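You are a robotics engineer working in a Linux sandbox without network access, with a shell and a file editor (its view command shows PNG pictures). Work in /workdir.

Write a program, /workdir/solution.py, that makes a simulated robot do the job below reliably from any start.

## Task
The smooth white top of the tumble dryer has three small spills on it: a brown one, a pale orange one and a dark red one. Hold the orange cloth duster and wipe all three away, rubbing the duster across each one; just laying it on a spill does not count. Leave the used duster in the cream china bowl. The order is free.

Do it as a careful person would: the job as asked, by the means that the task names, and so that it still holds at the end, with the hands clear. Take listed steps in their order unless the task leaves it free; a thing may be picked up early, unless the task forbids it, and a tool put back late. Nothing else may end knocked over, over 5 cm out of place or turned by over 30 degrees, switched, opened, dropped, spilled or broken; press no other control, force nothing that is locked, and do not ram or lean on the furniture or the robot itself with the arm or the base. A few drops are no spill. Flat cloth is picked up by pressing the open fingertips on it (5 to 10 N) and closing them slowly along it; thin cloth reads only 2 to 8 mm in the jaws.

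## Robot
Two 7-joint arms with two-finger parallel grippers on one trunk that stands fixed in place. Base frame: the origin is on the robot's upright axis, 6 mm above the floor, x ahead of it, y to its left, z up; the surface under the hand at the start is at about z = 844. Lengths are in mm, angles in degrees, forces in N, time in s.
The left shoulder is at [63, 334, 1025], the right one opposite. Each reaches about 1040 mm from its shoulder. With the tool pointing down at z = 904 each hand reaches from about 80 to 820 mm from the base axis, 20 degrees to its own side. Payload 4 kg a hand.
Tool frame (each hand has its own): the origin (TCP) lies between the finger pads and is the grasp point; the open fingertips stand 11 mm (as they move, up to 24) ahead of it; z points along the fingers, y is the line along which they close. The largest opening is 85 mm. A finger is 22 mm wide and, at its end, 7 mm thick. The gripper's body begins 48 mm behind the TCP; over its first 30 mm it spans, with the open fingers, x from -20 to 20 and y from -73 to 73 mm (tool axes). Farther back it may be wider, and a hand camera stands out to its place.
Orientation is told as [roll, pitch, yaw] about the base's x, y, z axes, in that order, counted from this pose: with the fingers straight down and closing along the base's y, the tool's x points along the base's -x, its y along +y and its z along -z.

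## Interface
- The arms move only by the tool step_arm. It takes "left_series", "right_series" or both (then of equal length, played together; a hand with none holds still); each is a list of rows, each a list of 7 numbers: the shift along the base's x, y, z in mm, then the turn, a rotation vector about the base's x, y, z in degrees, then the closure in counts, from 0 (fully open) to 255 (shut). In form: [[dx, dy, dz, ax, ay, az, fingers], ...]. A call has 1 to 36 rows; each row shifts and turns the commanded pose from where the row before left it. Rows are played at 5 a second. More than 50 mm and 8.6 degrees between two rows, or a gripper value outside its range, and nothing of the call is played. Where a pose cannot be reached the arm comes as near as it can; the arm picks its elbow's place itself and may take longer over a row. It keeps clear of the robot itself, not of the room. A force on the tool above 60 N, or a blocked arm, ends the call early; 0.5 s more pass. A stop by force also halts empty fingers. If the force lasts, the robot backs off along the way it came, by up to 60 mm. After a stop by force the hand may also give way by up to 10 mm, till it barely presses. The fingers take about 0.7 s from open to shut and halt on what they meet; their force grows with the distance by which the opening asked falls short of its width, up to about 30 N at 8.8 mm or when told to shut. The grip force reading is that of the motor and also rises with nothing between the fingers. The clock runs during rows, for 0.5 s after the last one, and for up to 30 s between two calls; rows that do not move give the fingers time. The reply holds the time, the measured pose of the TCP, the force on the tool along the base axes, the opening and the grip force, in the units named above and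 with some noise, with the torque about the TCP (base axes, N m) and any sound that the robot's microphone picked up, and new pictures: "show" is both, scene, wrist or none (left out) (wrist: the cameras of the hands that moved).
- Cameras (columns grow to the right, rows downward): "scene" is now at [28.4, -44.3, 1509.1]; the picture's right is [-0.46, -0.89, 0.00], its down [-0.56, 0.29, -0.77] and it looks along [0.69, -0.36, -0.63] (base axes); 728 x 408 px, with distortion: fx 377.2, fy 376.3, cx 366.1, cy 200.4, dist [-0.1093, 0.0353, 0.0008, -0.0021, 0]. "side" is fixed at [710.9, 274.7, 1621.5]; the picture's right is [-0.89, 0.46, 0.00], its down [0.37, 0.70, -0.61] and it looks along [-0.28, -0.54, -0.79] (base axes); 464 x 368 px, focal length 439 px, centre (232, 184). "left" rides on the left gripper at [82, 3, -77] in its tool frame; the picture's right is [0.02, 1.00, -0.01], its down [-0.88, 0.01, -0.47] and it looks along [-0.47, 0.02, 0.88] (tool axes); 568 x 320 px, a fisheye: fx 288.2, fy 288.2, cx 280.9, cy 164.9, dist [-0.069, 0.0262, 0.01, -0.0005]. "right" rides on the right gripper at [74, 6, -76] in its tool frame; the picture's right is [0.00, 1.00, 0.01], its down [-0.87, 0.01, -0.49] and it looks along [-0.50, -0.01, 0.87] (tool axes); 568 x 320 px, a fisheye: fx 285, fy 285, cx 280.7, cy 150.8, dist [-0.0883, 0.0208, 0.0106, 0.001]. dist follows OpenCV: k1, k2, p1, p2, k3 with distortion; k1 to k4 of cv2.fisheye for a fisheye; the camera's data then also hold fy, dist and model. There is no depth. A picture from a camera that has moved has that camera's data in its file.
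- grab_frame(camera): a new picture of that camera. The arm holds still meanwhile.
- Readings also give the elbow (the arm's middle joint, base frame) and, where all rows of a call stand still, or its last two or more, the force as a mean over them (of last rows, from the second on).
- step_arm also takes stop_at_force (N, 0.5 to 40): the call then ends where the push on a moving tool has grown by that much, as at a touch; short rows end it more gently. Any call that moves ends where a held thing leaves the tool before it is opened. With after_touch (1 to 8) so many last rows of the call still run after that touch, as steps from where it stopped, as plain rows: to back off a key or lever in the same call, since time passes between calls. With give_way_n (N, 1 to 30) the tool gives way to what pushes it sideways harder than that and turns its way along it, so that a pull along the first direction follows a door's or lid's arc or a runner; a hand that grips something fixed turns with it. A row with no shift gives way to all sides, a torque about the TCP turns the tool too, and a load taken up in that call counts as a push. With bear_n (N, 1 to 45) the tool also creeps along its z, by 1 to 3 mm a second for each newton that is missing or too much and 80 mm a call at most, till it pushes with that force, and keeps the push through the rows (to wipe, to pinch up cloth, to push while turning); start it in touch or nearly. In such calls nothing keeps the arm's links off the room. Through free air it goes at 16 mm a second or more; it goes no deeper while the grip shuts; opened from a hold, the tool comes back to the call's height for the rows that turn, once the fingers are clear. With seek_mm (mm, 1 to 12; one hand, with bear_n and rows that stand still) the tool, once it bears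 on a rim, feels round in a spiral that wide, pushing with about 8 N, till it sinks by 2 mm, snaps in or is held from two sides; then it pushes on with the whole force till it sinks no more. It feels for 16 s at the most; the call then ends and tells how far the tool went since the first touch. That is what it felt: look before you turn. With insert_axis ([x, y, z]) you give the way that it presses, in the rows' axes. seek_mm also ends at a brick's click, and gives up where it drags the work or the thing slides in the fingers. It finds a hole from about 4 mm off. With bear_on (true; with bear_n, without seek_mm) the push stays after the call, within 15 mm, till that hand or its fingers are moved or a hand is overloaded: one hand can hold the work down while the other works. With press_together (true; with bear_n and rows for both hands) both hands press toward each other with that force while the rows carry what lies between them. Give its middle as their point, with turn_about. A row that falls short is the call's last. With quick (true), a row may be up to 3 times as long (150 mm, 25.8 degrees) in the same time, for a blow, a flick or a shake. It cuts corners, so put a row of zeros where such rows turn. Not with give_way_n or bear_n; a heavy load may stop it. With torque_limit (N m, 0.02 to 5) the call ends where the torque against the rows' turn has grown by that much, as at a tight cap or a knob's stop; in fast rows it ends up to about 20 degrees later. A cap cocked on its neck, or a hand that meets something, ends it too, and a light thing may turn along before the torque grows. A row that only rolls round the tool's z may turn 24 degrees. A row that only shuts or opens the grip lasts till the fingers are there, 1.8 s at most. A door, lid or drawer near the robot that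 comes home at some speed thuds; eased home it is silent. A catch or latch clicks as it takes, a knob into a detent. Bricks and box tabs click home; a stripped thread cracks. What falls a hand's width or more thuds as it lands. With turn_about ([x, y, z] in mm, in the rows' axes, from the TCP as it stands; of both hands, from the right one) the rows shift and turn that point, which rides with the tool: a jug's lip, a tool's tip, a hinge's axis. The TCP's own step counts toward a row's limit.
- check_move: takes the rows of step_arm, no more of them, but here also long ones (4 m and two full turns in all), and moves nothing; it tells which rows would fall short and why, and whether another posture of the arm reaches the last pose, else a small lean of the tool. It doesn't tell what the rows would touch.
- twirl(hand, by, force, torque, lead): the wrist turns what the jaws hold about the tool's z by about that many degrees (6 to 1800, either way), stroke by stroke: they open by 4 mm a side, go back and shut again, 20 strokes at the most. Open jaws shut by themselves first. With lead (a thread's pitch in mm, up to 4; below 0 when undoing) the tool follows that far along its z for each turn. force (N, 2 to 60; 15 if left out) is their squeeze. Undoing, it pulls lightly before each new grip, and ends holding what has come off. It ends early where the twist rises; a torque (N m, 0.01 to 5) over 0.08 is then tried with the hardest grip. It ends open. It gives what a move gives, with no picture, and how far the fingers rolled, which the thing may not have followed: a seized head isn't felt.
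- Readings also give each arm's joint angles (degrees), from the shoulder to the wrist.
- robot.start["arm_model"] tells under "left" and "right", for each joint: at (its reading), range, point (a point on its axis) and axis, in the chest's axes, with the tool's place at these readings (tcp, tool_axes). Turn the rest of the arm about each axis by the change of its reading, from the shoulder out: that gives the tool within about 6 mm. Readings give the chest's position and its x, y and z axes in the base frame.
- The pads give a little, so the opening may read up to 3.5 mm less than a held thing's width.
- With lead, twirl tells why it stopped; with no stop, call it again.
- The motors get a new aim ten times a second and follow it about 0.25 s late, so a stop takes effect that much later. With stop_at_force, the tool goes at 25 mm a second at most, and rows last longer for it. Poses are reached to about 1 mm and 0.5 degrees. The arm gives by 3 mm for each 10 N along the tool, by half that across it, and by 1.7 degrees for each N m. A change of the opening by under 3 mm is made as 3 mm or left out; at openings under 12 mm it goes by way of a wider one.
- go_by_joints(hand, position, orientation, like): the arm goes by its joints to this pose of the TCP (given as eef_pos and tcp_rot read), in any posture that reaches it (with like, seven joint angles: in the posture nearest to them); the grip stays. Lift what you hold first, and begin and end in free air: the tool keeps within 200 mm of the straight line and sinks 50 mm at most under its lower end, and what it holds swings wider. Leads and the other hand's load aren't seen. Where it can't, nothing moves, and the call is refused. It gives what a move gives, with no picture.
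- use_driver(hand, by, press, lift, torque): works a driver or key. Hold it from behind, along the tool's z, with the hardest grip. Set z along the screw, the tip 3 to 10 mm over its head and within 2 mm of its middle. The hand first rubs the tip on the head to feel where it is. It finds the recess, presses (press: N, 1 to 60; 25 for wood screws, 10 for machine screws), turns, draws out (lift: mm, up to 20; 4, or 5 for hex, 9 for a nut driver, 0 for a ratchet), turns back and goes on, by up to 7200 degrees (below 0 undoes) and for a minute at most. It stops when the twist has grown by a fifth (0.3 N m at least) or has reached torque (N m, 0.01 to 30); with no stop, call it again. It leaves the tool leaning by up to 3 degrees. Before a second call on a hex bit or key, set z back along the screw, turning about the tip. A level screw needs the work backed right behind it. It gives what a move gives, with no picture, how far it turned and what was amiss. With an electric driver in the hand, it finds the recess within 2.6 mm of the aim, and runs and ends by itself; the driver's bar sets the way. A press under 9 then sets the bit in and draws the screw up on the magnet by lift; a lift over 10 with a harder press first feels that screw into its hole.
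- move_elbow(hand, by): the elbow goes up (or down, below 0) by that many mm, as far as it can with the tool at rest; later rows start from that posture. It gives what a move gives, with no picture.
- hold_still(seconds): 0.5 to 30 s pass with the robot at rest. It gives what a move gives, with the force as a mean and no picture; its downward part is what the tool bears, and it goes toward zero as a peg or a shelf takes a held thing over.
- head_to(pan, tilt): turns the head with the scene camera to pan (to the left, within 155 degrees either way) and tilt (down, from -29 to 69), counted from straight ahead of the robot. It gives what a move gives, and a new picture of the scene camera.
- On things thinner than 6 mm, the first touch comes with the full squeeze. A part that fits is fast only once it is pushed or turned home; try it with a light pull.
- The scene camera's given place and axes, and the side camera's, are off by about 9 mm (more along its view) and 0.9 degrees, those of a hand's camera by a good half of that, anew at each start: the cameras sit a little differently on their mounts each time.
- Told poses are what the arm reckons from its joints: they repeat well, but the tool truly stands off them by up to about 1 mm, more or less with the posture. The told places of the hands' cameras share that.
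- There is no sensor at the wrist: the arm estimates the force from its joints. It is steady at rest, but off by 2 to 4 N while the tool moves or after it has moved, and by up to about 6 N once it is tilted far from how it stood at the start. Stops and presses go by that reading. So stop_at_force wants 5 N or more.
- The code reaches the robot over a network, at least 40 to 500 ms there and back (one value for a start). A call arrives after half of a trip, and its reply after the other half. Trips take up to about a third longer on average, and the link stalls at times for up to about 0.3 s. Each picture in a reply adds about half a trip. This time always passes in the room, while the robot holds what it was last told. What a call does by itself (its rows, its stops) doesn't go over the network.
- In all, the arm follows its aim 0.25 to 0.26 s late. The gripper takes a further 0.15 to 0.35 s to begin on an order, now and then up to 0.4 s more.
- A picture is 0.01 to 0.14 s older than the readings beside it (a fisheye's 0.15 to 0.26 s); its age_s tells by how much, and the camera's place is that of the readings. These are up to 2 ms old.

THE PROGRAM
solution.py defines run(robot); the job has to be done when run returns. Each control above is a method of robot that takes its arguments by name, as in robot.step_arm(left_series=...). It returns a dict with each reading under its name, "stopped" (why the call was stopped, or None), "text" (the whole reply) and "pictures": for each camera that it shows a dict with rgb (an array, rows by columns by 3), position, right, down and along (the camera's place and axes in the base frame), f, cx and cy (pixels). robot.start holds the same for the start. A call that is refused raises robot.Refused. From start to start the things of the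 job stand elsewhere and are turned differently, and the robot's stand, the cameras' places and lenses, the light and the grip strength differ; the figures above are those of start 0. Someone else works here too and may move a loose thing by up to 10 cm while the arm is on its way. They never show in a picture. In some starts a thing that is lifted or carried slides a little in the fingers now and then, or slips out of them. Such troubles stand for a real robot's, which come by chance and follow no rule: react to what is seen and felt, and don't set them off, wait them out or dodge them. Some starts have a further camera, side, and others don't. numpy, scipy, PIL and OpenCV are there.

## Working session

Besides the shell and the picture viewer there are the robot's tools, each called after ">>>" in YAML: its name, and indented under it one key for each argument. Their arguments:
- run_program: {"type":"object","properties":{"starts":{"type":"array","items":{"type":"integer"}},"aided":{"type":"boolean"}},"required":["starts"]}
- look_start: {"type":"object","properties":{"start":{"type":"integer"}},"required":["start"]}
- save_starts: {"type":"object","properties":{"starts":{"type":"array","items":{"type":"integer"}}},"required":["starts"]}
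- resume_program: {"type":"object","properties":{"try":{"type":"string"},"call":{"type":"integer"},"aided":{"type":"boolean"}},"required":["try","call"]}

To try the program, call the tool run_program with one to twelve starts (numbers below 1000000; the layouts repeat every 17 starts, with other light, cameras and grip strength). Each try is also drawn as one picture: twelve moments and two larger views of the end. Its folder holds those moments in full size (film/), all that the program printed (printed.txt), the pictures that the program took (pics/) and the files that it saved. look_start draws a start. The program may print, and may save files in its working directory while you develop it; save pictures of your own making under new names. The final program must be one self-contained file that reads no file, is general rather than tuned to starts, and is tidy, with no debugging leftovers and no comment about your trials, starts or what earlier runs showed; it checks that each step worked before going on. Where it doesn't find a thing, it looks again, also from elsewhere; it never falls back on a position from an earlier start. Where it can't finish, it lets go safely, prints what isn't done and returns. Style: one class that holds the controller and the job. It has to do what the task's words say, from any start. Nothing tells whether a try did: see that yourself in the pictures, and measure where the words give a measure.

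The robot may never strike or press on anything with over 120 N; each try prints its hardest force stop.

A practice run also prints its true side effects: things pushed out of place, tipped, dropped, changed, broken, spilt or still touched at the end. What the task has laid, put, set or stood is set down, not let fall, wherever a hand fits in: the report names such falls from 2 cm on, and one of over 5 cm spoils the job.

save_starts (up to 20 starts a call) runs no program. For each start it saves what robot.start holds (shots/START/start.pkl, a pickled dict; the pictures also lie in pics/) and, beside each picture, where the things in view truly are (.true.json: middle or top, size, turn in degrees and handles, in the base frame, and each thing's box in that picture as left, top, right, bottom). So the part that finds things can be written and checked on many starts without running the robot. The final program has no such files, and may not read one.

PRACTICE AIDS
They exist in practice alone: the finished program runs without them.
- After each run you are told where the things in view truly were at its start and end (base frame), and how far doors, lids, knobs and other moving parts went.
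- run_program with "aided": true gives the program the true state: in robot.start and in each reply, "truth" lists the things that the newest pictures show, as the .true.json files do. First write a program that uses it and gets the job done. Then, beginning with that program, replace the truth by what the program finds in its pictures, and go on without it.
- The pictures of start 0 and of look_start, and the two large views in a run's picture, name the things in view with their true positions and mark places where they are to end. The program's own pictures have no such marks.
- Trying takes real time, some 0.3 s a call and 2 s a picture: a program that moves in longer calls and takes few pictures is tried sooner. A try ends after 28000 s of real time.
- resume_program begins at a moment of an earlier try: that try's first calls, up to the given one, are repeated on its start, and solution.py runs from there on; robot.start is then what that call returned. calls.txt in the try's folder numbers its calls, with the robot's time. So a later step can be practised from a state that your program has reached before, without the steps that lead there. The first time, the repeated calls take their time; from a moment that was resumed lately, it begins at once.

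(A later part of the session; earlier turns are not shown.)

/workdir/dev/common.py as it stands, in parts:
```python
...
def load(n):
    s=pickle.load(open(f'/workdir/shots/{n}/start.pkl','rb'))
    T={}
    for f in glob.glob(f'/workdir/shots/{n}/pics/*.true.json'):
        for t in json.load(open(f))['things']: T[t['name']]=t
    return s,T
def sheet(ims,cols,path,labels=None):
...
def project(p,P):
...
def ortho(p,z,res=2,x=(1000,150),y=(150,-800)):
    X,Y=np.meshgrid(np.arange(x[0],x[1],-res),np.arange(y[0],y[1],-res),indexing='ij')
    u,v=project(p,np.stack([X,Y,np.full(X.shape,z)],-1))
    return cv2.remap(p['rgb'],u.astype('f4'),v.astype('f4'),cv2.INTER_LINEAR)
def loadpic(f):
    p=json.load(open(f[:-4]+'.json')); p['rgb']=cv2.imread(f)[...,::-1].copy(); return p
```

View /workdir/view/a.png

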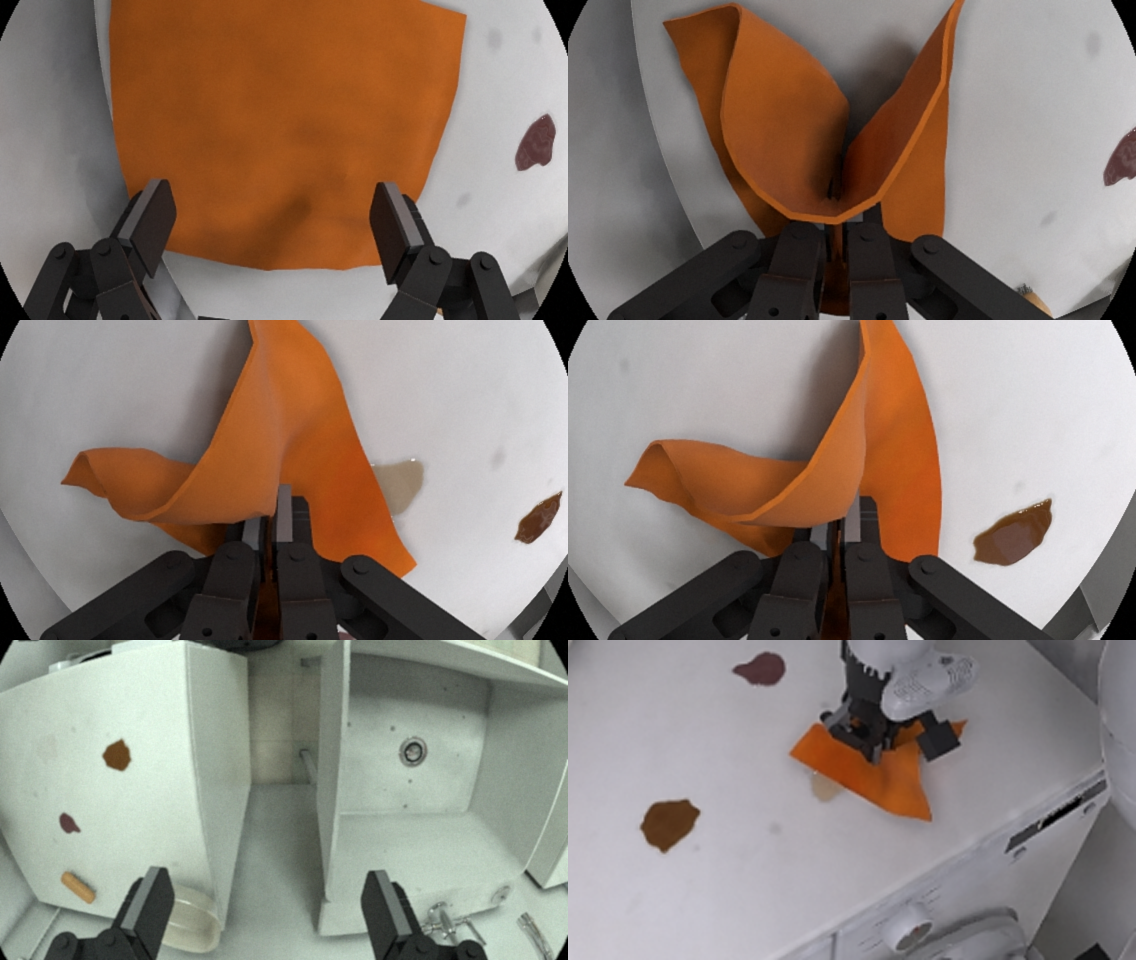

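```bash
cat > /workdir/solution.py <<'E'
import numpy as np, cv2, json
from scipy.spatial.transform import Rotation as Rot
class J:
    def __init__(s,robot):
        s.r=robot; s.last=robot.start; s.g={'left':0,'right':0}; s.f=open('log.txt','w')
    def pos(s,h='right'): return np.array(s.last[h+'_eef_pos'])
    def rot(s,h='right'): return Rot.from_euler('xyz',s.last[h+'_tcp_rot'],degrees=True)
    def log(s,t):
        l=s.last; print(t,'t',l['time_s'],'p',l['right_eef_pos'],l['right_tcp_rot'],'F',l['right_wrist_force'],'open',l['right_opening'],l['right_grip_force'],'elb',l['right_elbow'],'stop',l['stopped'],file=s.f,flush=True)
        for t in (l.get('truth') or []):
            if 'cloth' in t['name']: print('    ',t['centre'],t['own_corners'],t['top_z'],t['lies_open'],file=s.f,flush=True)
    def step(s,rows,h='right',**k):
        s.last=s.r.step_arm(**{h+'_series':[[float(x) for x in r] for r in rows]},**k); return s.last
    def move(s,p,h='right',v=30,R=None,**k):
        d=np.array(p,float)-s.pos(h); a=np.zeros(3) if R is None else (R*s.rot(h).inv()).as_rotvec(degrees=True)
        n=max(1,int(np.ceil(max(np.linalg.norm(d)/v,np.linalg.norm(a)/6))))
        return s.step([[*(d/n),*(a/n),s.g[h]]]*n,h,**k)
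    def wipe(s,pts,v=20):
        p=s.pos()[:2]; rows=[]
        for q in pts:
            d=np.array(q)-p; n=int(np.ceil(np.linalg.norm(d)/v)); rows+=[[*(d/n),0,0,0,0,255]]*n; p=np.array(q)
        s.step(rows,bear_n=8,show='both'); s.log('wipe'); s.r.grab_frame(camera='left')
def run(robot):
    j=J(robot)
    T={t['name']:t for t in robot.start['truth']}
    c=np.array(T['dusting cloth']['centre']); z=c[2]; b=np.array(T['china bowl']['centre'])
    j.move([450,110,1160],'left',R=Rot.from_euler('xyz',[0,-28,-60],degrees=True),show='both'); print(j.last['left_eef_pos'],j.last['left_tcp_rot'],j.last['left_joint angles'],j.last['left_elbow'])
    j.move([433,-300,1120],show='both')
    j.move([c[0],c[1],z+30]); j.log('above')
    j.move([c[0],c[1],z-5],v=3,stop_at_force=6); j.log('touch')
    j.step([[0]*7]*4+[[0]*6+[g] for g in np.linspace(20,255,12)]+[[0]*6+[255]]*3,bear_n=7,show='both'); j.log('pinch')
    j.g['right']=255
    j.wipe([(560,-150)])
    j.wipe([(560,-480)])
    j.wipe([(407,-340),(407,-250),(407,-340),(540,-380)])
    j.wipe([(440,-180),(425,-90),(440,-180),(500,-300)])
    j.move([520,-400,z+150],show='both'); j.log('lift'); robot.grab_frame(camera='left')
    u=b[:2]-[60,-335];u/=np.linalg.norm(u); R=Rot.from_rotvec(np.radians(18)*np.array([u[1],-u[0],0]))
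    off=-R.apply([0,0,-24])
    j.move(np.array([b[0],b[1],z+130])+off,R=R,show='both'); j.log('over'); robot.grab_frame(camera='left')
    j.move(np.array([b[0],b[1],z+15])+off,v=5,stop_at_force=8,show='both'); j.log('in'); robot.grab_frame(camera='left')
    j.step([[0]*6+[g] for g in (220,180,140,110)],show='both'); j.g['right']=110; j.log('open')
    j.move(np.array([b[0],b[1],z+130])+off-[*(u*30),0],v=12,show='both'); j.log('out')
    j.move([480,-400,z+200],R=Rot.identity(),show='both'); j.log('look')
    robot.grab_frame(camera='left')
E
```

```text
(no output)
```

>>> run_program:
  starts: [0]
  aided: true

```text
start 0: the program ran to its end; ended at 76 s after 23 calls; force stops 0; side effects: none; picture: runs/003_start0/film.png
truly, at the start (base frame, mm): dusting cloth middle [573.0, -497.0, 845.0], its own corners [[489.0, -400.0, 845.0], [476.0, -577.0, 845.0], [653.0, -592.0, 845.0], [666.0, -415.0, 845.0]], 100% lying open; china bowl middle [744.0, -60.0, 879.0], turned 163.0 degrees; bottom left hardware drawers hardware drawer middle [198.0, -569.0, 1173.0], slid to 0.0 (shut 0.0, open 125.0); third left hardware drawers hardware drawer middle [198.0, -569.0, 1246.0], slid to 0.0 (shut 0.0, open 125.0); tumble dryer start button middle [276.0, -557.0, 754.0], slid to -0.0 (shut 0.0, open 2.0); tumble dryer power button middle [273.0, -452.0, 754.0], slid to -0.0 (shut 0.0, open 2.0); bottom second hardware drawers hardware drawer middle [101.0, -571.0, 1173.0], slid to 0.0 (shut 0.0, open 125.0); second left hardware drawers hardware drawer middle [198.0, -569.0, 1319.0], slid to 0.0 (shut 0.0, open 125.0); third second hardware drawers hardware drawer middle [101.0, -571.0, 1246.0], slid to 0.0 (shut 0.0, open 125.0); nail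 brush middle [723.0, -326.0, 861.0], turned -134.0 degrees; tumble dryer program dial middle [262.0, -297.0, 770.0], turned to 0.0 degrees (shut 0.0, open 315.0); top left hardware drawers hardware drawer middle [198.0, -569.0, 1392.0], slid to 0.0 (shut 0.0, open 125.0); second second hardware drawers hardware drawer middle [101.0, -571.0, 1319.0], slid to 0.0 (shut 0.0, open 125.0); tumble dryer water tank middle [340.0, -112.0, 762.0], slid to 0.0 (shut 0.0, open 200.0); bottom third hardware drawers hardware drawer middle [4.0, -573.0, 1173.0], slid to 0.0 (shut 0.0, open 125.0)
truly, at the end (base frame, mm): dusting cloth middle [752.0, -75.0, 872.0], its own corners [[677.0, -42.0, 894.0], [742.0, -110.0, 848.0], [809.0, -121.0, 942.0], [778.0, -59.0, 849.0]], 34% lying open; china bowl middle [744.0, -60.0, 879.0], turned 163.0 degrees; nail brush middle [723.0, -326.0, 861.0], turned -134.0 degrees; bottom left hardware drawers hardware drawer middle [198.0, -569.0, 1173.0], slid to 0.0 (shut 0.0, open 125.0); tumble dryer program dial middle [262.0, -297.0, 770.0], turned to 0.0 degrees (shut 0.0, open 315.0); third left hardware drawers hardware drawer middle [198.0, -569.0, 1246.0], slid to 0.0 (shut 0.0, open 125.0); tumble dryer water tank middle [340.0, -112.0, 762.0], slid to 0.0 (shut 0.0, open 200.0); second left hardware drawers hardware drawer middle [198.0, -569.0, 1319.0], slid to 0.0 (shut 0.0, open 125.0); bottom second hardware drawers hardware drawer middle [101.0, -571.0, 1173.0], slid to 0.0 (shut 0.0, open 125.0)
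truly, parts that move: bottom left hardware drawers hardware drawer slides from 0 (shut) to 125 (open) mm: 0 at the start, 0 to 0 on the way, 0 at the end; third left hardware drawers hardware drawer slides from 0 (shut) to 125 (open) mm: 0 at the start, 0 to 0 on the way, 0 at the end; tumble dryer start button slides from 0 (shut) to 2 (open) mm: -0 at the start, -0 to -0 on the way, -0 at the end; tumble dryer power button slides from 0 (shut) to 2 (open) mm: -0 at the start, -0 to -0 on the way, -0 at the end; bottom second hardware drawers hardware drawer slides from 0 (shut) to 125 (open) mm: 0 at the start, 0 to 0 on the way, 0 at the end; second left hardware drawers hardware drawer slides from 0 (shut) to 125 (open) mm: 0 at the start, 0 to 0 on the way, 0 at the end; third second hardware drawers hardware drawer slides from 0 (shut) to 125 (open) mm: 0 at the start, 0 to 0 on the way, 0 at the end; tumble dryer program dial turns from 0 (shut) to 315 (open) degrees: 0 at the start, 0 to 0 on the way, 0 at the end
[450.8, 110.0, 1159.8] [0.2, -28.0, -60.3] [-40.4, 39.9, -110.7, 88.4, 40.6, 76.4, 175.5] [252.9, 512.9, 1351.3]
```

```bash
cd /workdir/runs/003*; cat log.txt | sed 's/\.0//g'; ls pics | grep png | tr '\n' ' '
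```

```text
above t 11 p [573.6, -497.1, 872.9] [0.1, 0.1, 0] F [1.6, -0.9, -1.2] open 85.3 0 elb [360, -312.9, 1319.3] stop None
     [573, -497, 845] [[489, -400, 845], [476, -577, 845], [653, -592, 845], [666, -415, 845]] 845 1
touch t 13.6 p [573.6, -496.9, 856.3] [0, 0, 0] F [1, -0.1, -0.9] open 85.3 0.8 elb [366, -313.1, 1312.9] stop stopped in row 9 (right hand): the force on the tool changed by as much as was asked; the commanded pose now lies on the row's line, as far along as the tool got
     [573, -497, 845] [[489, -400, 845], [476, -577, 845], [652, -592, 845], [666, -415, 845]] 846 1
pinch t 22.5 p [574.3, -496.3, 874.8] [-0.1, -0.3, 0] F [2.3, 1.7, 7] open 2 30.1 elb [358.1, -310.9, 1321.2] stop None
     [575, -505, 849] [[492, -448, 845], [492, -573, 845], [666, -569, 845], [610, -413, 864]] 872 0.77
wipe t 27.4 p [559.9, -152.9, 875] [-0.3, -0.2, -0.1] F [1.5, -3.2, 8.1] open 2 29.8 elb [278.1, -130, 1323.9] stop None
     [562, -165, 849] [[466, -123, 851], [488, -242, 845], [657, -223, 845], [594, -67, 854]] 868 0.8
wipe t 32.7 p [560.3, -475.8, 874.8] [0.1, -0.3, 0.1] F [-0.7, 2.9, 7.6] open 2 29.8 elb [347.1, -297, 1331] stop None
     [561, -484, 849] [[477, -427, 853], [482, -558, 845], [656, -546, 845], [592, -389, 855]] 867 0.79
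wipe t 40.2 p [537.7, -381.8, 874.7] [0, 0.3, -0.1] F [-2.4, 1.4, 8.2] open 2 30 elb [313.1, -238.9, 1349] stop None
     [535, -390, 848] [[441, -348, 854], [462, -469, 846], [634, -442, 845], [553, -292, 845]] 878 0.77
wipe t 47.9 p [501.7, -298.6, 874.7] [0.3, 0.1, 0.1] F [0.1, 4.1, 8.1] open 2 29.6 elb [271.2, -169.1, 1352.1] stop None
     [500, -305, 848] [[412, -254, 852], [428, -385, 845], [601, -355, 845], [517, -207, 845]] 871 0.79
lift t 51 p [520.2, -402.2, 990.7] [0.2, 0.1, 0.1] F [1.1, 0.3, -0.1] open 2 29.9 elb [268.1, -232, 1376.8] stop None
     [526, -406, 929] [[436, -377, 921], [476, -428, 862], [625, -425, 908], [550, -400, 874]] 981 0.36
over t 56.2 p [732.9, -68.6, 997.7] [6.6, -16.6, -0.9] F [-0.7, 0.6, -0.4] open 2 30 elb [354, -70, 1176.9] stop None
     [753, -67, 938] [[663, -47, 914], [733, -62, 861], [844, -77, 924], [782, -76, 892]] 989 0.33
in t 62.9 p [737.9, -63.8, 884.7] [6.7, -16.7, -0.9] F [0, 1.4, 4.3] open 2 29.5 elb [348.1, -36, 1112.9] stop None
     [751, -67, 869] [[678, -42, 889], [741, -108, 849], [816, -113, 924], [776, -60, 848]] 924 0.3
open t 67 p [738.3, -63.9, 884.7] [6.7, -16.5, -0.9] F [0.2, 1.5, -1] open 49 0.1 elb [348.8, -36.9, 1113.7] stop None
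     [752, -76, 872] [[677, -42, 895], [742, -110, 848], [811, -120, 941], [777, -58, 849]] 941 0.33
out t 70.3 p [709, -74.6, 995.8] [6.7, -16.6, -0.9] F [0.1, 1.8, -0.9] open 49.3 0.1 elb [331.9, -49, 1180.1] stop None
     [752, -75, 872] [[677, -42, 894], [742, -110, 848], [809, -121, 942], [778, -59, 849]] 942 0.34
look t 74.4 p [479.2, -398.8, 1045.1] [0.2, 0, -0.1] F [2.7, -1.1, -1.2] open 49.3 0 elb [308, -139.9, 1307.1] stop None
     [752, -75, 872] [[677, -42, 894], [742, -110, 848], [809, -121, 942], [778, -59, 849]] 942 0.34
000_left.png 000_right.png 000_scene.png 000_side.png 001_left.png 001_scene.png 002_right.png 002_scene.png 006_right.png 006_scene.png 007_right.png 007_scene.png 008_left.png 009_right.png 009_scene.png 010_left.png 011_right.png 011_scene.png 012_left.png 013_right.png 013_scene.png 014_left.png 015_right.png 015_scene.png 016_left.png 017_right.png 017_scene.png 018_left.png 019_right.png 019_scene.png 020_left.png 021_right.png 021_scene.png 022_right.png 022_scene.png 023_right.png 023_scene.png 024_left.png 
```

```bash
cd /workdir/dev; python3 -c "
from common import *
d='../runs/003_start0/pics/'
n=['001_left','006_right','010_left','016_left','018_left','024_left']
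ims=[loadpic(d+f+'.png')['rgb'] for f in n]
for f in ['017_scene','023_scene']:
  ims.append(cv2.resize(loadpic(d+f+'.png')['rgb'][150:310,130:414],None,fx=2,fy=2,interpolation=cv2.INTER_CUBIC));n.append(f)
sheet(ims,2,'../view/a.png',n)
"
```

```text
(no output)
```

View /workdir/view/a.png

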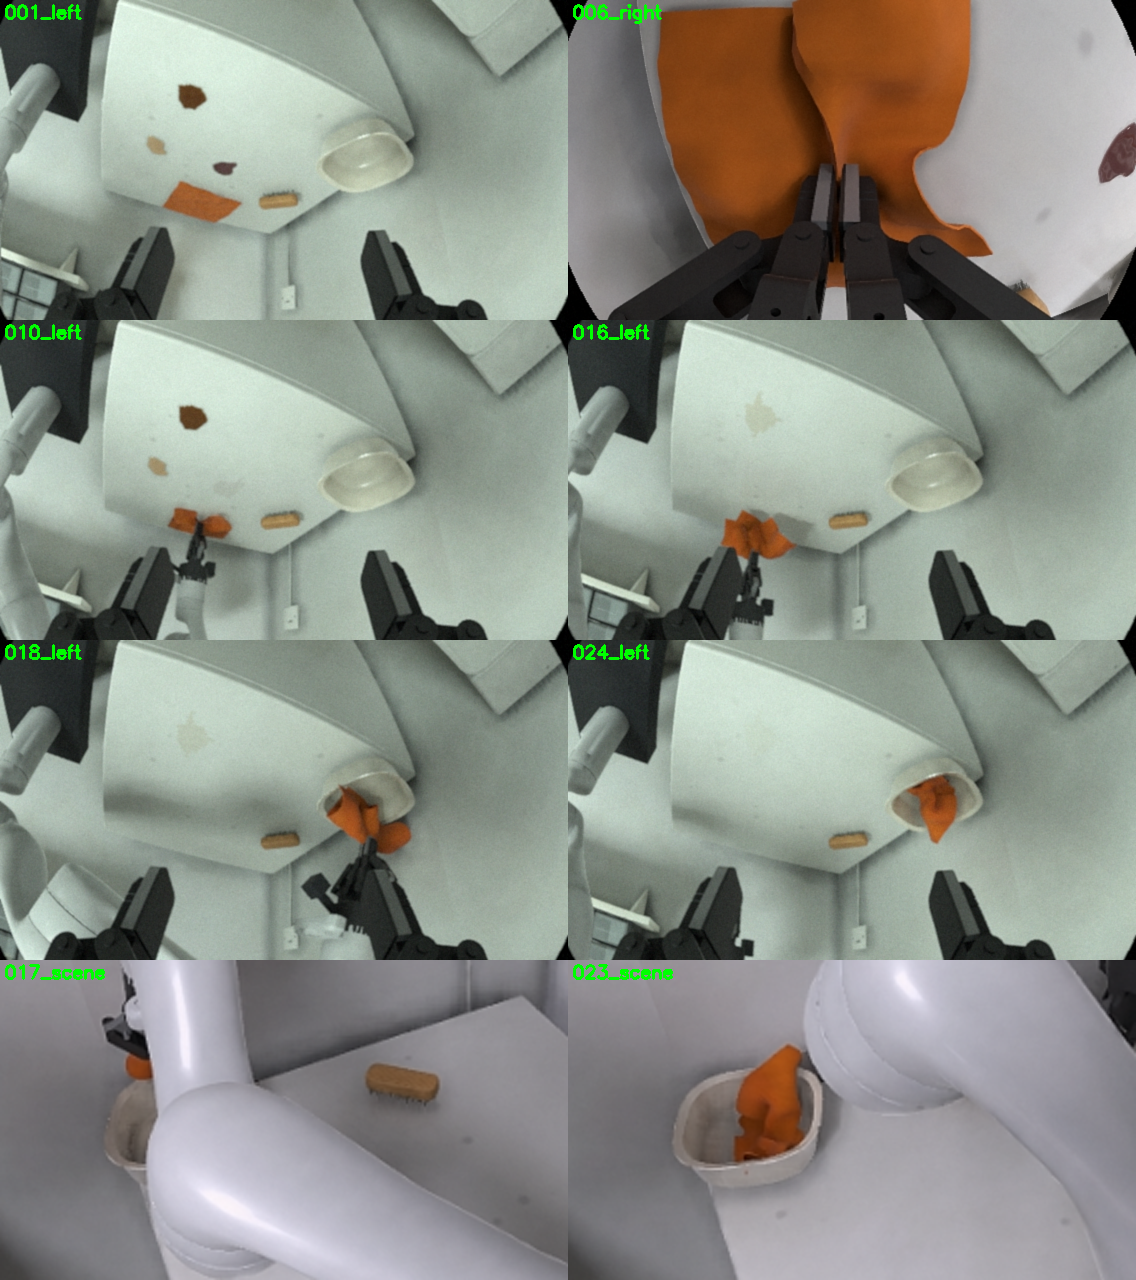

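```bash
cd /workdir/dev; python3 -c "
from common import *
d='../runs/003_start0/pics/'
n=['001_left','002_right','007_scene','008_left','012_left','014_left']
ims=[ortho(loadpic(d+f+'.png'),844,2,(950,250),(80,-640)) for f in n]
sheet(ims,3,'../view/a.png',n)
# colour statistics
for n in range(17):
    s,T=load(n); c=np.array(T['dusting cloth']['centre']); co=np.array(T['dusting cloth']['own_corners'])
    a=np.arctan2(*(co[3]-co[0])[[1,0]])-np.arctan2(-15,177); R=np.array([[np.cos(a),-np.sin(a),0],[np.sin(a),np.cos(a),0],[0,0,1]])
    f=lambda x,y: c+R@(np.array([x,y,844.])-[573,-497,845])
    pts={'cloth':c,'red':f(563,-293),'pale':f(405,-295),'brown':f(432,-131)}
    if 'nail brush' in T: pts['brush']=np.array(T['nail brush']['centre'])+[0,0,17]
    for cam in (['scene'] if n%2 else ['right']):
        p=s['pictures'][cam]; im=cv2.blur(p['rgb'].astype('f4'),(3,3))
        def at(P):
            u,v=project(p,P); 
            return im[int(np.clip(v,0,im.shape[0]-1)),int(np.clip(u,0,im.shape[1]-1))]
        w=at(f(480,-230)); print(n,cam,w.round().astype(int),*[f'{k}{(at(P)/w*100).round().astype(int)}' for k,P in pts.items()])
"
```

```text
0 right [201 200 202] cloth[76 39 14] red[42 28 29] pale[79 64 48] brown[45 27 16] brush[10  9  9]
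1 scene [153 152 144] cloth[78 44 23] red[45 29 30] pale[95 72 50] brown[47 28 14] brush[74 56 41]
2 right [198 200 199] cloth[77 41 16] red[43 23 27] pale[94 66 49] brown[46 19  9] brush[66 52 37]
3 scene [191 165 154] cloth[77 40 12] red[47 28 26] pale[99 71 40] brown[52 26  5]
4 right [170 173 178] cloth[89 43 12] red[53 34 34] pale[96 74 53] brown[53 29  8] brush[76 60 47]
5 scene [173 177 163] cloth[90 49 27] red[46 31 31] pale[107  83  60] brown[48 27 15]
6 right [205 187 187] cloth[72 40 16] red[48 35 32] pale[82 70 49] brown[45 29  9] brush[81 62 42]
7 scene [186 187 172] cloth[76 40 17] red[45 30 28] pale[94 76 53] brown[49 29 11]
8 right [188 197 172] cloth[88 43 15] red[50 35 32] pale[86 71 47] brown[49 29  5] brush[79 60 34]
9 scene [154 157 137] cloth[77 44 19] red[82 77 76] pale[97 81 64] brown[49 29 13]
10 right [245 232 220] cloth[82 47 17] red[51 30 27] pale[104  81  47] brown[53 27  2]
11 scene [200 198 179] cloth[83 44 28] red[42 30 32] pale[90 73 60] brown[47 29 20]
12 right [239 234 208] cloth[81 42 23] red[43 26 29] pale[76 58 46] brown[46 24 15] brush[56 44 32]
13 scene [154 151 154] cloth[78 38 13] red[42 27 28] pale[100  76  56] brown[50 30 17] brush[65 49 29]
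14 right [210 213 215] cloth[85 49 24] red[48 33 33] pale[84 69 51] brown[45 25 10] brush[83 72 59]
15 scene [146 141 132] cloth[82 45 12] red[58 43 42] pale[111  84  62] brown[57 30 14] brush[86 80 74]
16 right [194 186 180] cloth[81 42 16] red[45 32 39] pale[94 70 53] brown[45 23 16] brush[73 57 36]
```

View /workdir/view/a.png

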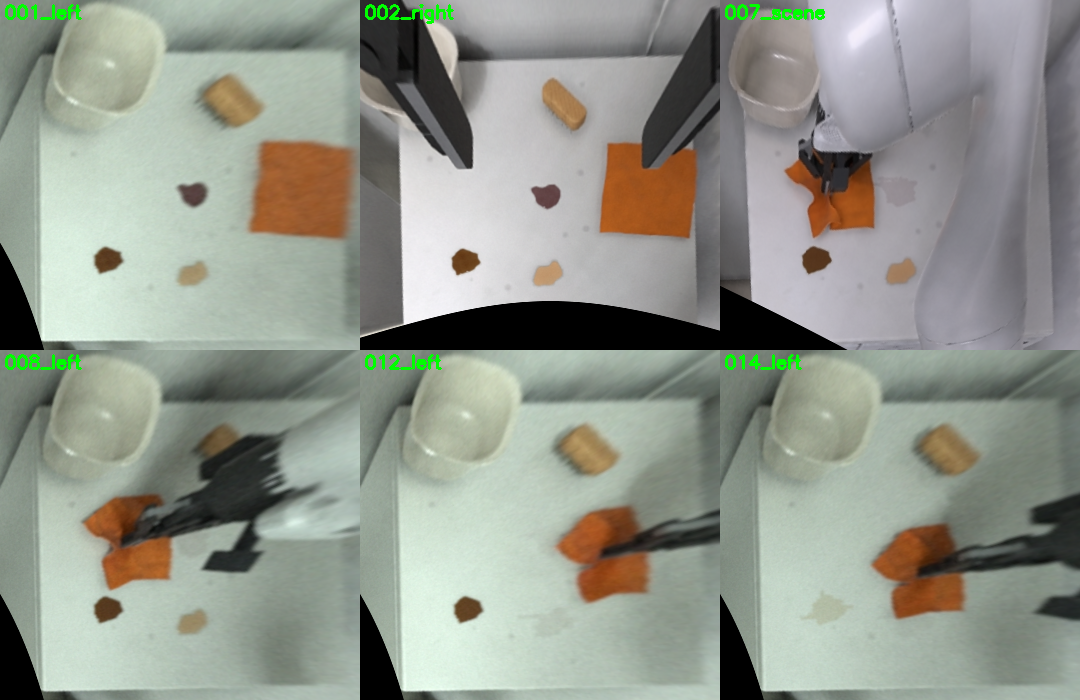

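>>> save_starts:
  starts: [17,18,19,20,21,22,23,24,25,26,27,28,29,30,31,32,33]

```text
shots/17: start.pkl, pics/000_scene.true.json, pics/000_right.true.json, pics/000_left.true.json, pics/000_side.true.json
shots/18: start.pkl, pics/000_scene.true.json, pics/000_right.true.json, pics/000_left.true.json, pics/000_side.true.json
shots/19: start.pkl, pics/000_scene.true.json, pics/000_right.true.json, pics/000_left.true.json, pics/000_side.true.json
shots/20: start.pkl, pics/000_scene.true.json, pics/000_right.true.json, pics/000_left.true.json, pics/000_side.true.json
shots/21: start.pkl, pics/000_scene.true.json, pics/000_right.true.json, pics/000_left.true.json, pics/000_side.true.json
shots/22: start.pkl, pics/000_scene.true.json, pics/000_right.true.json, pics/000_left.true.json, pics/000_side.true.json
shots/23: start.pkl, pics/000_scene.true.json, pics/000_right.true.json, pics/000_left.true.json, pics/000_side.true.json
shots/24: start.pkl, pics/000_scene.true.json, pics/000_right.true.json, pics/000_left.true.json, pics/000_side.true.json
shots/25: start.pkl, pics/000_scene.true.json, pics/000_right.true.json, pics/000_left.true.json, pics/000_side.true.json
shots/26: start.pkl, pics/000_scene.true.json, pics/000_right.true.json, pics/000_left.true.json, pics/000_side.true.json
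shots/27: start.pkl, pics/000_scene.true.json, pics/000_right.true.json, pics/000_left.true.json, pics/000_side.true.json
shots/28: start.pkl, pics/000_scene.true.json, pics/000_right.true.json, pics/000_left.true.json, pics/000_side.true.json
shots/29: start.pkl, pics/000_scene.true.json, pics/000_right.true.json, pics/000_left.true.json, pics/000_side.true.json
shots/30: start.pkl, pics/000_scene.true.json, pics/000_right.true.json, pics/000_left.true.json, pics/000_side.true.json
shots/31: start.pkl, pics/000_scene.true.json, pics/000_right.true.json, pics/000_left.true.json, pics/000_side.true.json
shots/32: start.pkl, pics/000_scene.true.json, pics/000_right.true.json, pics/000_left.true.json, pics/000_side.true.json
shots/33: start.pkl, pics/000_scene.true.json, pics/000_right.true.json, pics/000_left.true.json, pics/000_side.true.json
```

```bash
cd /workdir/dev; python3 -c "
from common import *
ims=[];l=[]
for n,c in [(6,'side'),(0,'left'),(8,'side'),(14,'side'),(10,'scene'),(6,'scene'),(9,'scene'),(1,'left'),(4,'scene'),(16,'scene')]:
    s,T=load(n); b=T['china bowl']; x,y,_=b['centre']; z=b['foot_top_z'][1]
    im=ortho(s['pictures'][c],z,1,(x+130,x-130),(y+130,y-130))
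    t=np.linspace(0,2*np.pi,40,endpoint=False); r=b['size'][0]/2/(abs(np.cos(t))**3.2+abs(np.sin(t))**3.2)**(1/3.2); a=t+np.radians(b['yaw'])
    for u,v in zip(130-r*np.sin(a),130-r*np.cos(a)): cv2.circle(im,(int(u),int(v)),1,(255,0,0),-1)
    ims.append(im);l.append(f'{n}{c}')
sheet(ims,5,'../view/a.png',l)
for n in range(17,34):
    s,T=load(n); print(n,len(s['pictures']),T['dusting cloth']['centre'],T['china bowl']['centre'],T['china bowl']['size'],T.get('nail brush',{}).get('centre'))
"
```

```text
17 4 [573.0, -497.0, 845.0] [744.0, -60.0, 879.0] [167.0, 166.0, 70.0] [723.0, -326.0, 861.0]
18 4 [583.0, -528.0, 853.0] [632.0, -97.0, 886.0] [157.0, 157.0, 69.0] None
19 4 [524.0, -519.0, 845.0] [716.0, -203.0, 878.0] [155.0, 154.0, 67.0] [680.0, -369.0, 861.0]
20 4 [544.0, -496.0, 844.0] [732.0, -134.0, 877.0] [150.0, 149.0, 66.0] [725.0, -388.0, 861.0]
21 4 [529.0, -582.0, 853.0] [675.0, -189.0, 887.0] [164.0, 163.0, 70.0] [683.0, -476.0, 869.0]
22 4 [628.0, -610.0, 851.0] [722.0, -236.0, 884.0] [166.0, 165.0, 67.0] None
23 4 [517.0, -574.0, 848.0] [723.0, -238.0, 884.0] [158.0, 157.0, 74.0] [681.0, -398.0, 864.0]
24 4 [599.0, -499.0, 849.0] [788.0, -160.0, 881.0] [167.0, 166.0, 67.0] None
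25 4 [517.0, -591.0, 846.0] [731.0, -288.0, 882.0] [165.0, 164.0, 74.0] [686.0, -483.0, 862.0]
26 4 [603.0, -498.0, 859.0] [708.0, -68.0, 895.0] [154.0, 154.0, 74.0] None
27 4 [592.0, -498.0, 845.0] [621.0, -77.0, 879.0] [149.0, 149.0, 69.0] None
28 4 [596.0, -440.0, 841.0] [766.0, -51.0, 878.0] [150.0, 150.0, 75.0] [779.0, -294.0, 857.0]
29 4 [556.0, -497.0, 845.0] [760.0, -91.0, 878.0] [167.0, 166.0, 68.0] [710.0, -304.0, 861.0]
30 4 [555.0, -541.0, 859.0] [739.0, -179.0, 891.0] [156.0, 155.0, 66.0] [770.0, -397.0, 875.0]
31 4 [574.0, -568.0, 854.0] [755.0, -181.0, 891.0] [161.0, 160.0, 76.0] [713.0, -388.0, 870.0]
32 4 [515.0, -585.0, 849.0] [728.0, -169.0, 885.0] [152.0, 152.0, 74.0] [710.0, -398.0, 865.0]
33 4 [591.0, -535.0, 853.0] [655.0, -162.0, 889.0] [167.0, 166.0, 74.0] [739.0, -369.0, 869.0]
```

View /workdir/view/a.png

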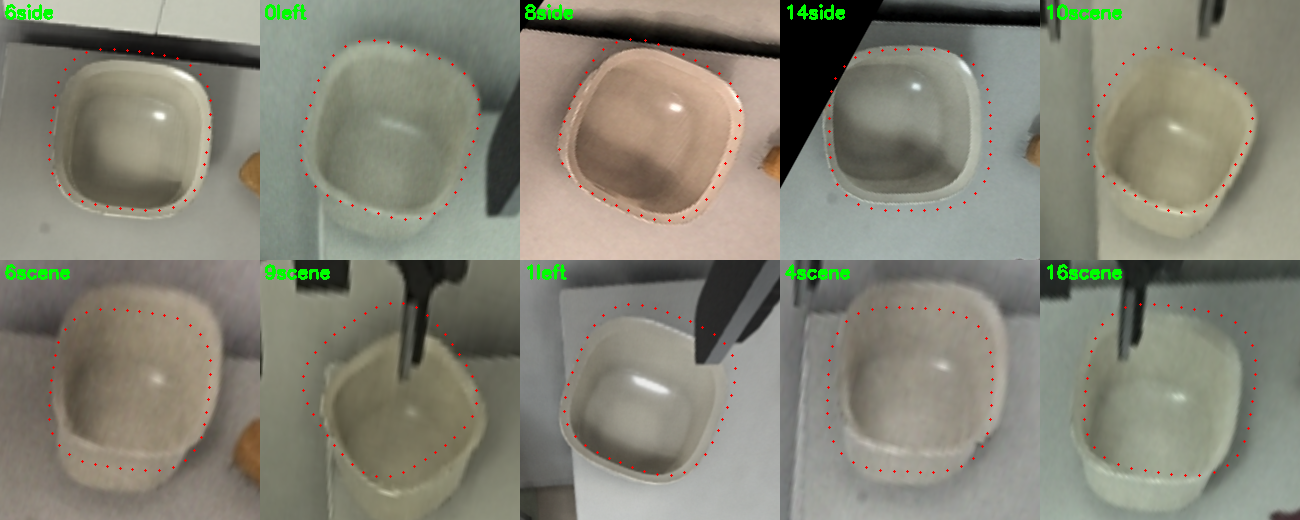

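```bash
cd /workdir/dev; cat > kin.py <<'E'
from common import *
from scipy.spatial.transform import Rotation as Rot
from scipy.optimize import least_squares
s,T=load(0); M=s['arm_model']; D=np.diag([-1.,1,-1])
def fk(h,q):
    m=M[h];R=np.eye(3);t=np.zeros(3);pts=[]
    for a,p,d in zip(m['axis'],m['point'],np.radians(np.array(q)-m['at'])):
        pts.append(R@p+t+[0,0,1024.6]); r=Rot.from_rotvec(np.array(a)*d).as_matrix(); t=R@(p-r@np.array(p))+t; R=R@r
    return R@m['tcp']+t+[0,0,1024.6],R@np.array(m['tool_axes']).T,pts
def ik(h,p,e,q0=None):
    q0=np.array(M[h]['at'] if q0 is None else q0);R=Rot.from_euler('xyz',e,degrees=True).as_matrix()@D;rg=np.array(M[h]['range'])
    def f(q):
        a,b,pts=fk(h,q);return np.r_[a-p,5*Rot.from_matrix(b@R.T).as_rotvec(degrees=True),0.005*(q-q0)]
    r=least_squares(f,q0,bounds=(rg[:,0],rg[:,1]));return r.x.round(),fk(h,r.x)[2][3].round(),round(np.linalg.norm(r.fun[:6]),1)
if __name__=='__main__':
    L=s['pictures']['left']; fingers=(L['rgb'].max(2)<75); fingers[:200]=0
    dist=cv2.distanceTransform(np.pad(~fingers,1).astype('u1'),cv2.DIST_L2,3)[1:-1,1:-1]
    K=np.array([[340,-40,844],[340,-570,844],[760,-570,844],[850,-330,920],[850,30,920],[540,30,920],[744,-60,1030]])
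    for p in ([450,110,1230],[500,110,1230],[500,90,1270]):
      for yaw in (-15,-30,-45,-60):
        best=[]
        for r in range(-50,11,5):
          for pt in range(-40,16,5):
            R=Rot.from_euler('xyz',[r,pt,yaw],degrees=True).as_matrix()
            c=dict(L,position=p+R@(L['position']-s['left_eef_pos']),**{k:R@L[k] for k in('right','down','along')})
            u,v=project(c,K); out=np.maximum.reduce([-u,u-567,-v,v-319])
            m=np.where(out>0,-out,dist[np.clip(v,0,319).astype(int),np.clip(u,0,567).astype(int)]);best.append((round(float(m.min())),r,pt))
        b=max(best);print(p,yaw,b,*ik('left',p,[b[1],b[2],yaw]))
    for tip,pt in (([744,-60,1024],33),([744,-60,860],12),([766,-51,856],16),([621,-77,1024],33),([621,-77,860],0),([432,-100,844],0),([517,-591,844],0)):
        yaw=np.degrees(np.arctan2(tip[1]+335,tip[0]-60))+15;z=Rot.from_euler('xyz',[0,-pt,yaw],degrees=True).apply([0,0,-1])
        print(tip,pt,round(yaw),*ik('right',tip-24*z,[0,-pt,yaw]))
E
python3 kin.py
```

```text
[450, 110, 1230] -15 (16, -15, -5) [ 17.  15.  -3.  57. -14. 101. 172.] [ 167.  303. 1431.] 0.0
[450, 110, 1230] -30 (13, 5, -15) [ 24.  10. -12.  64.   8.  92. 175.] [ 125.  307. 1440.] 0.0
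[450, 110, 1230] -45 (21, -5, -15) [-21.  27. -84.  61.  26.  98. 175.] [ 231.  409. 1401.] 0.0
[450, 110, 1230] -60 (16, 10, -10) [ -11.   34. -100.   61.   51.  110.  175.] [ 285.  387. 1376.] 0.0
[500, 110, 1230] -15 (14, -30, 5) [  3.  31. -14.  39. -25. 113. 169.] [ 277.  324. 1385.] 0.0
[500, 110, 1230] -30 (11, -40, -5) [-16.  40. -60.  42.  -6. 107. 175.] [ 314.  410. 1351.] 0.0
[500, 110, 1230] -45 (19, -10, -10) [ -7.  40. -88.  41.  40. 114. 175.] [ 324.  373. 1350.] 0.0
[500, 110, 1230] -60 (27, 10, -15) [ -10.   42. -109.   59.   64.  111.  175.] [ 331.  393. 1341.] 0.0
[500, 90, 1270] -15 (16, -20, 5) [  4.  34. -41.  28.   1. 117. 156.] [ 292.  319. 1376.] 24.1
[500, 90, 1270] -30 (11, -30, -5) [ -1.  38. -54.  26.   2. 117. 170.] [ 316.  345. 1358.] 3.7
[500, 90, 1270] -45 (21, -10, -5) [  1.  37. -78.  33.  36. 117. 175.] [ 309.  335. 1364.] 30.6
[500, 90, 1270] -60 (26, 10, -5) [  1.  38. -99.  50.  64. 117. 175.] [ 316.  340. 1359.] 42.3
[744, -60, 1024] 33 37 [  24.   37.   14.   64.  -27.   51. -146.] [ 296. -233. 1359.] 0.0
[744, -60, 860] 12 37 [  26.   59.   19.   42.  -22.   70. -155.] [ 388. -177. 1239.] 0.0
[766, -51, 856] 16 37 [  25.   60.   18.   42.  -23.   65. -154.] [ 393. -181. 1235.] 0.0
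[621, -77, 1024] 33 40 [  25.   21.   10.   91.  -25.   40. -142.] [ 199. -271. 1418.] 0.0
[621, -77, 860] 0 40 [  33.   50.   19.   61.  -16.   72. -155.] [ 335. -160. 1294.] 0.0
[432, -100, 844] 0 47 [  41.   30.   14.  104.   -9.   48. -156.] [ 221. -196. 1390.] 0.0
[517, -591, 844] 0 -14 [ -12.   41.   31.   86.  -23.   60. -146.] [ 333. -393. 1338.] 0.0
```

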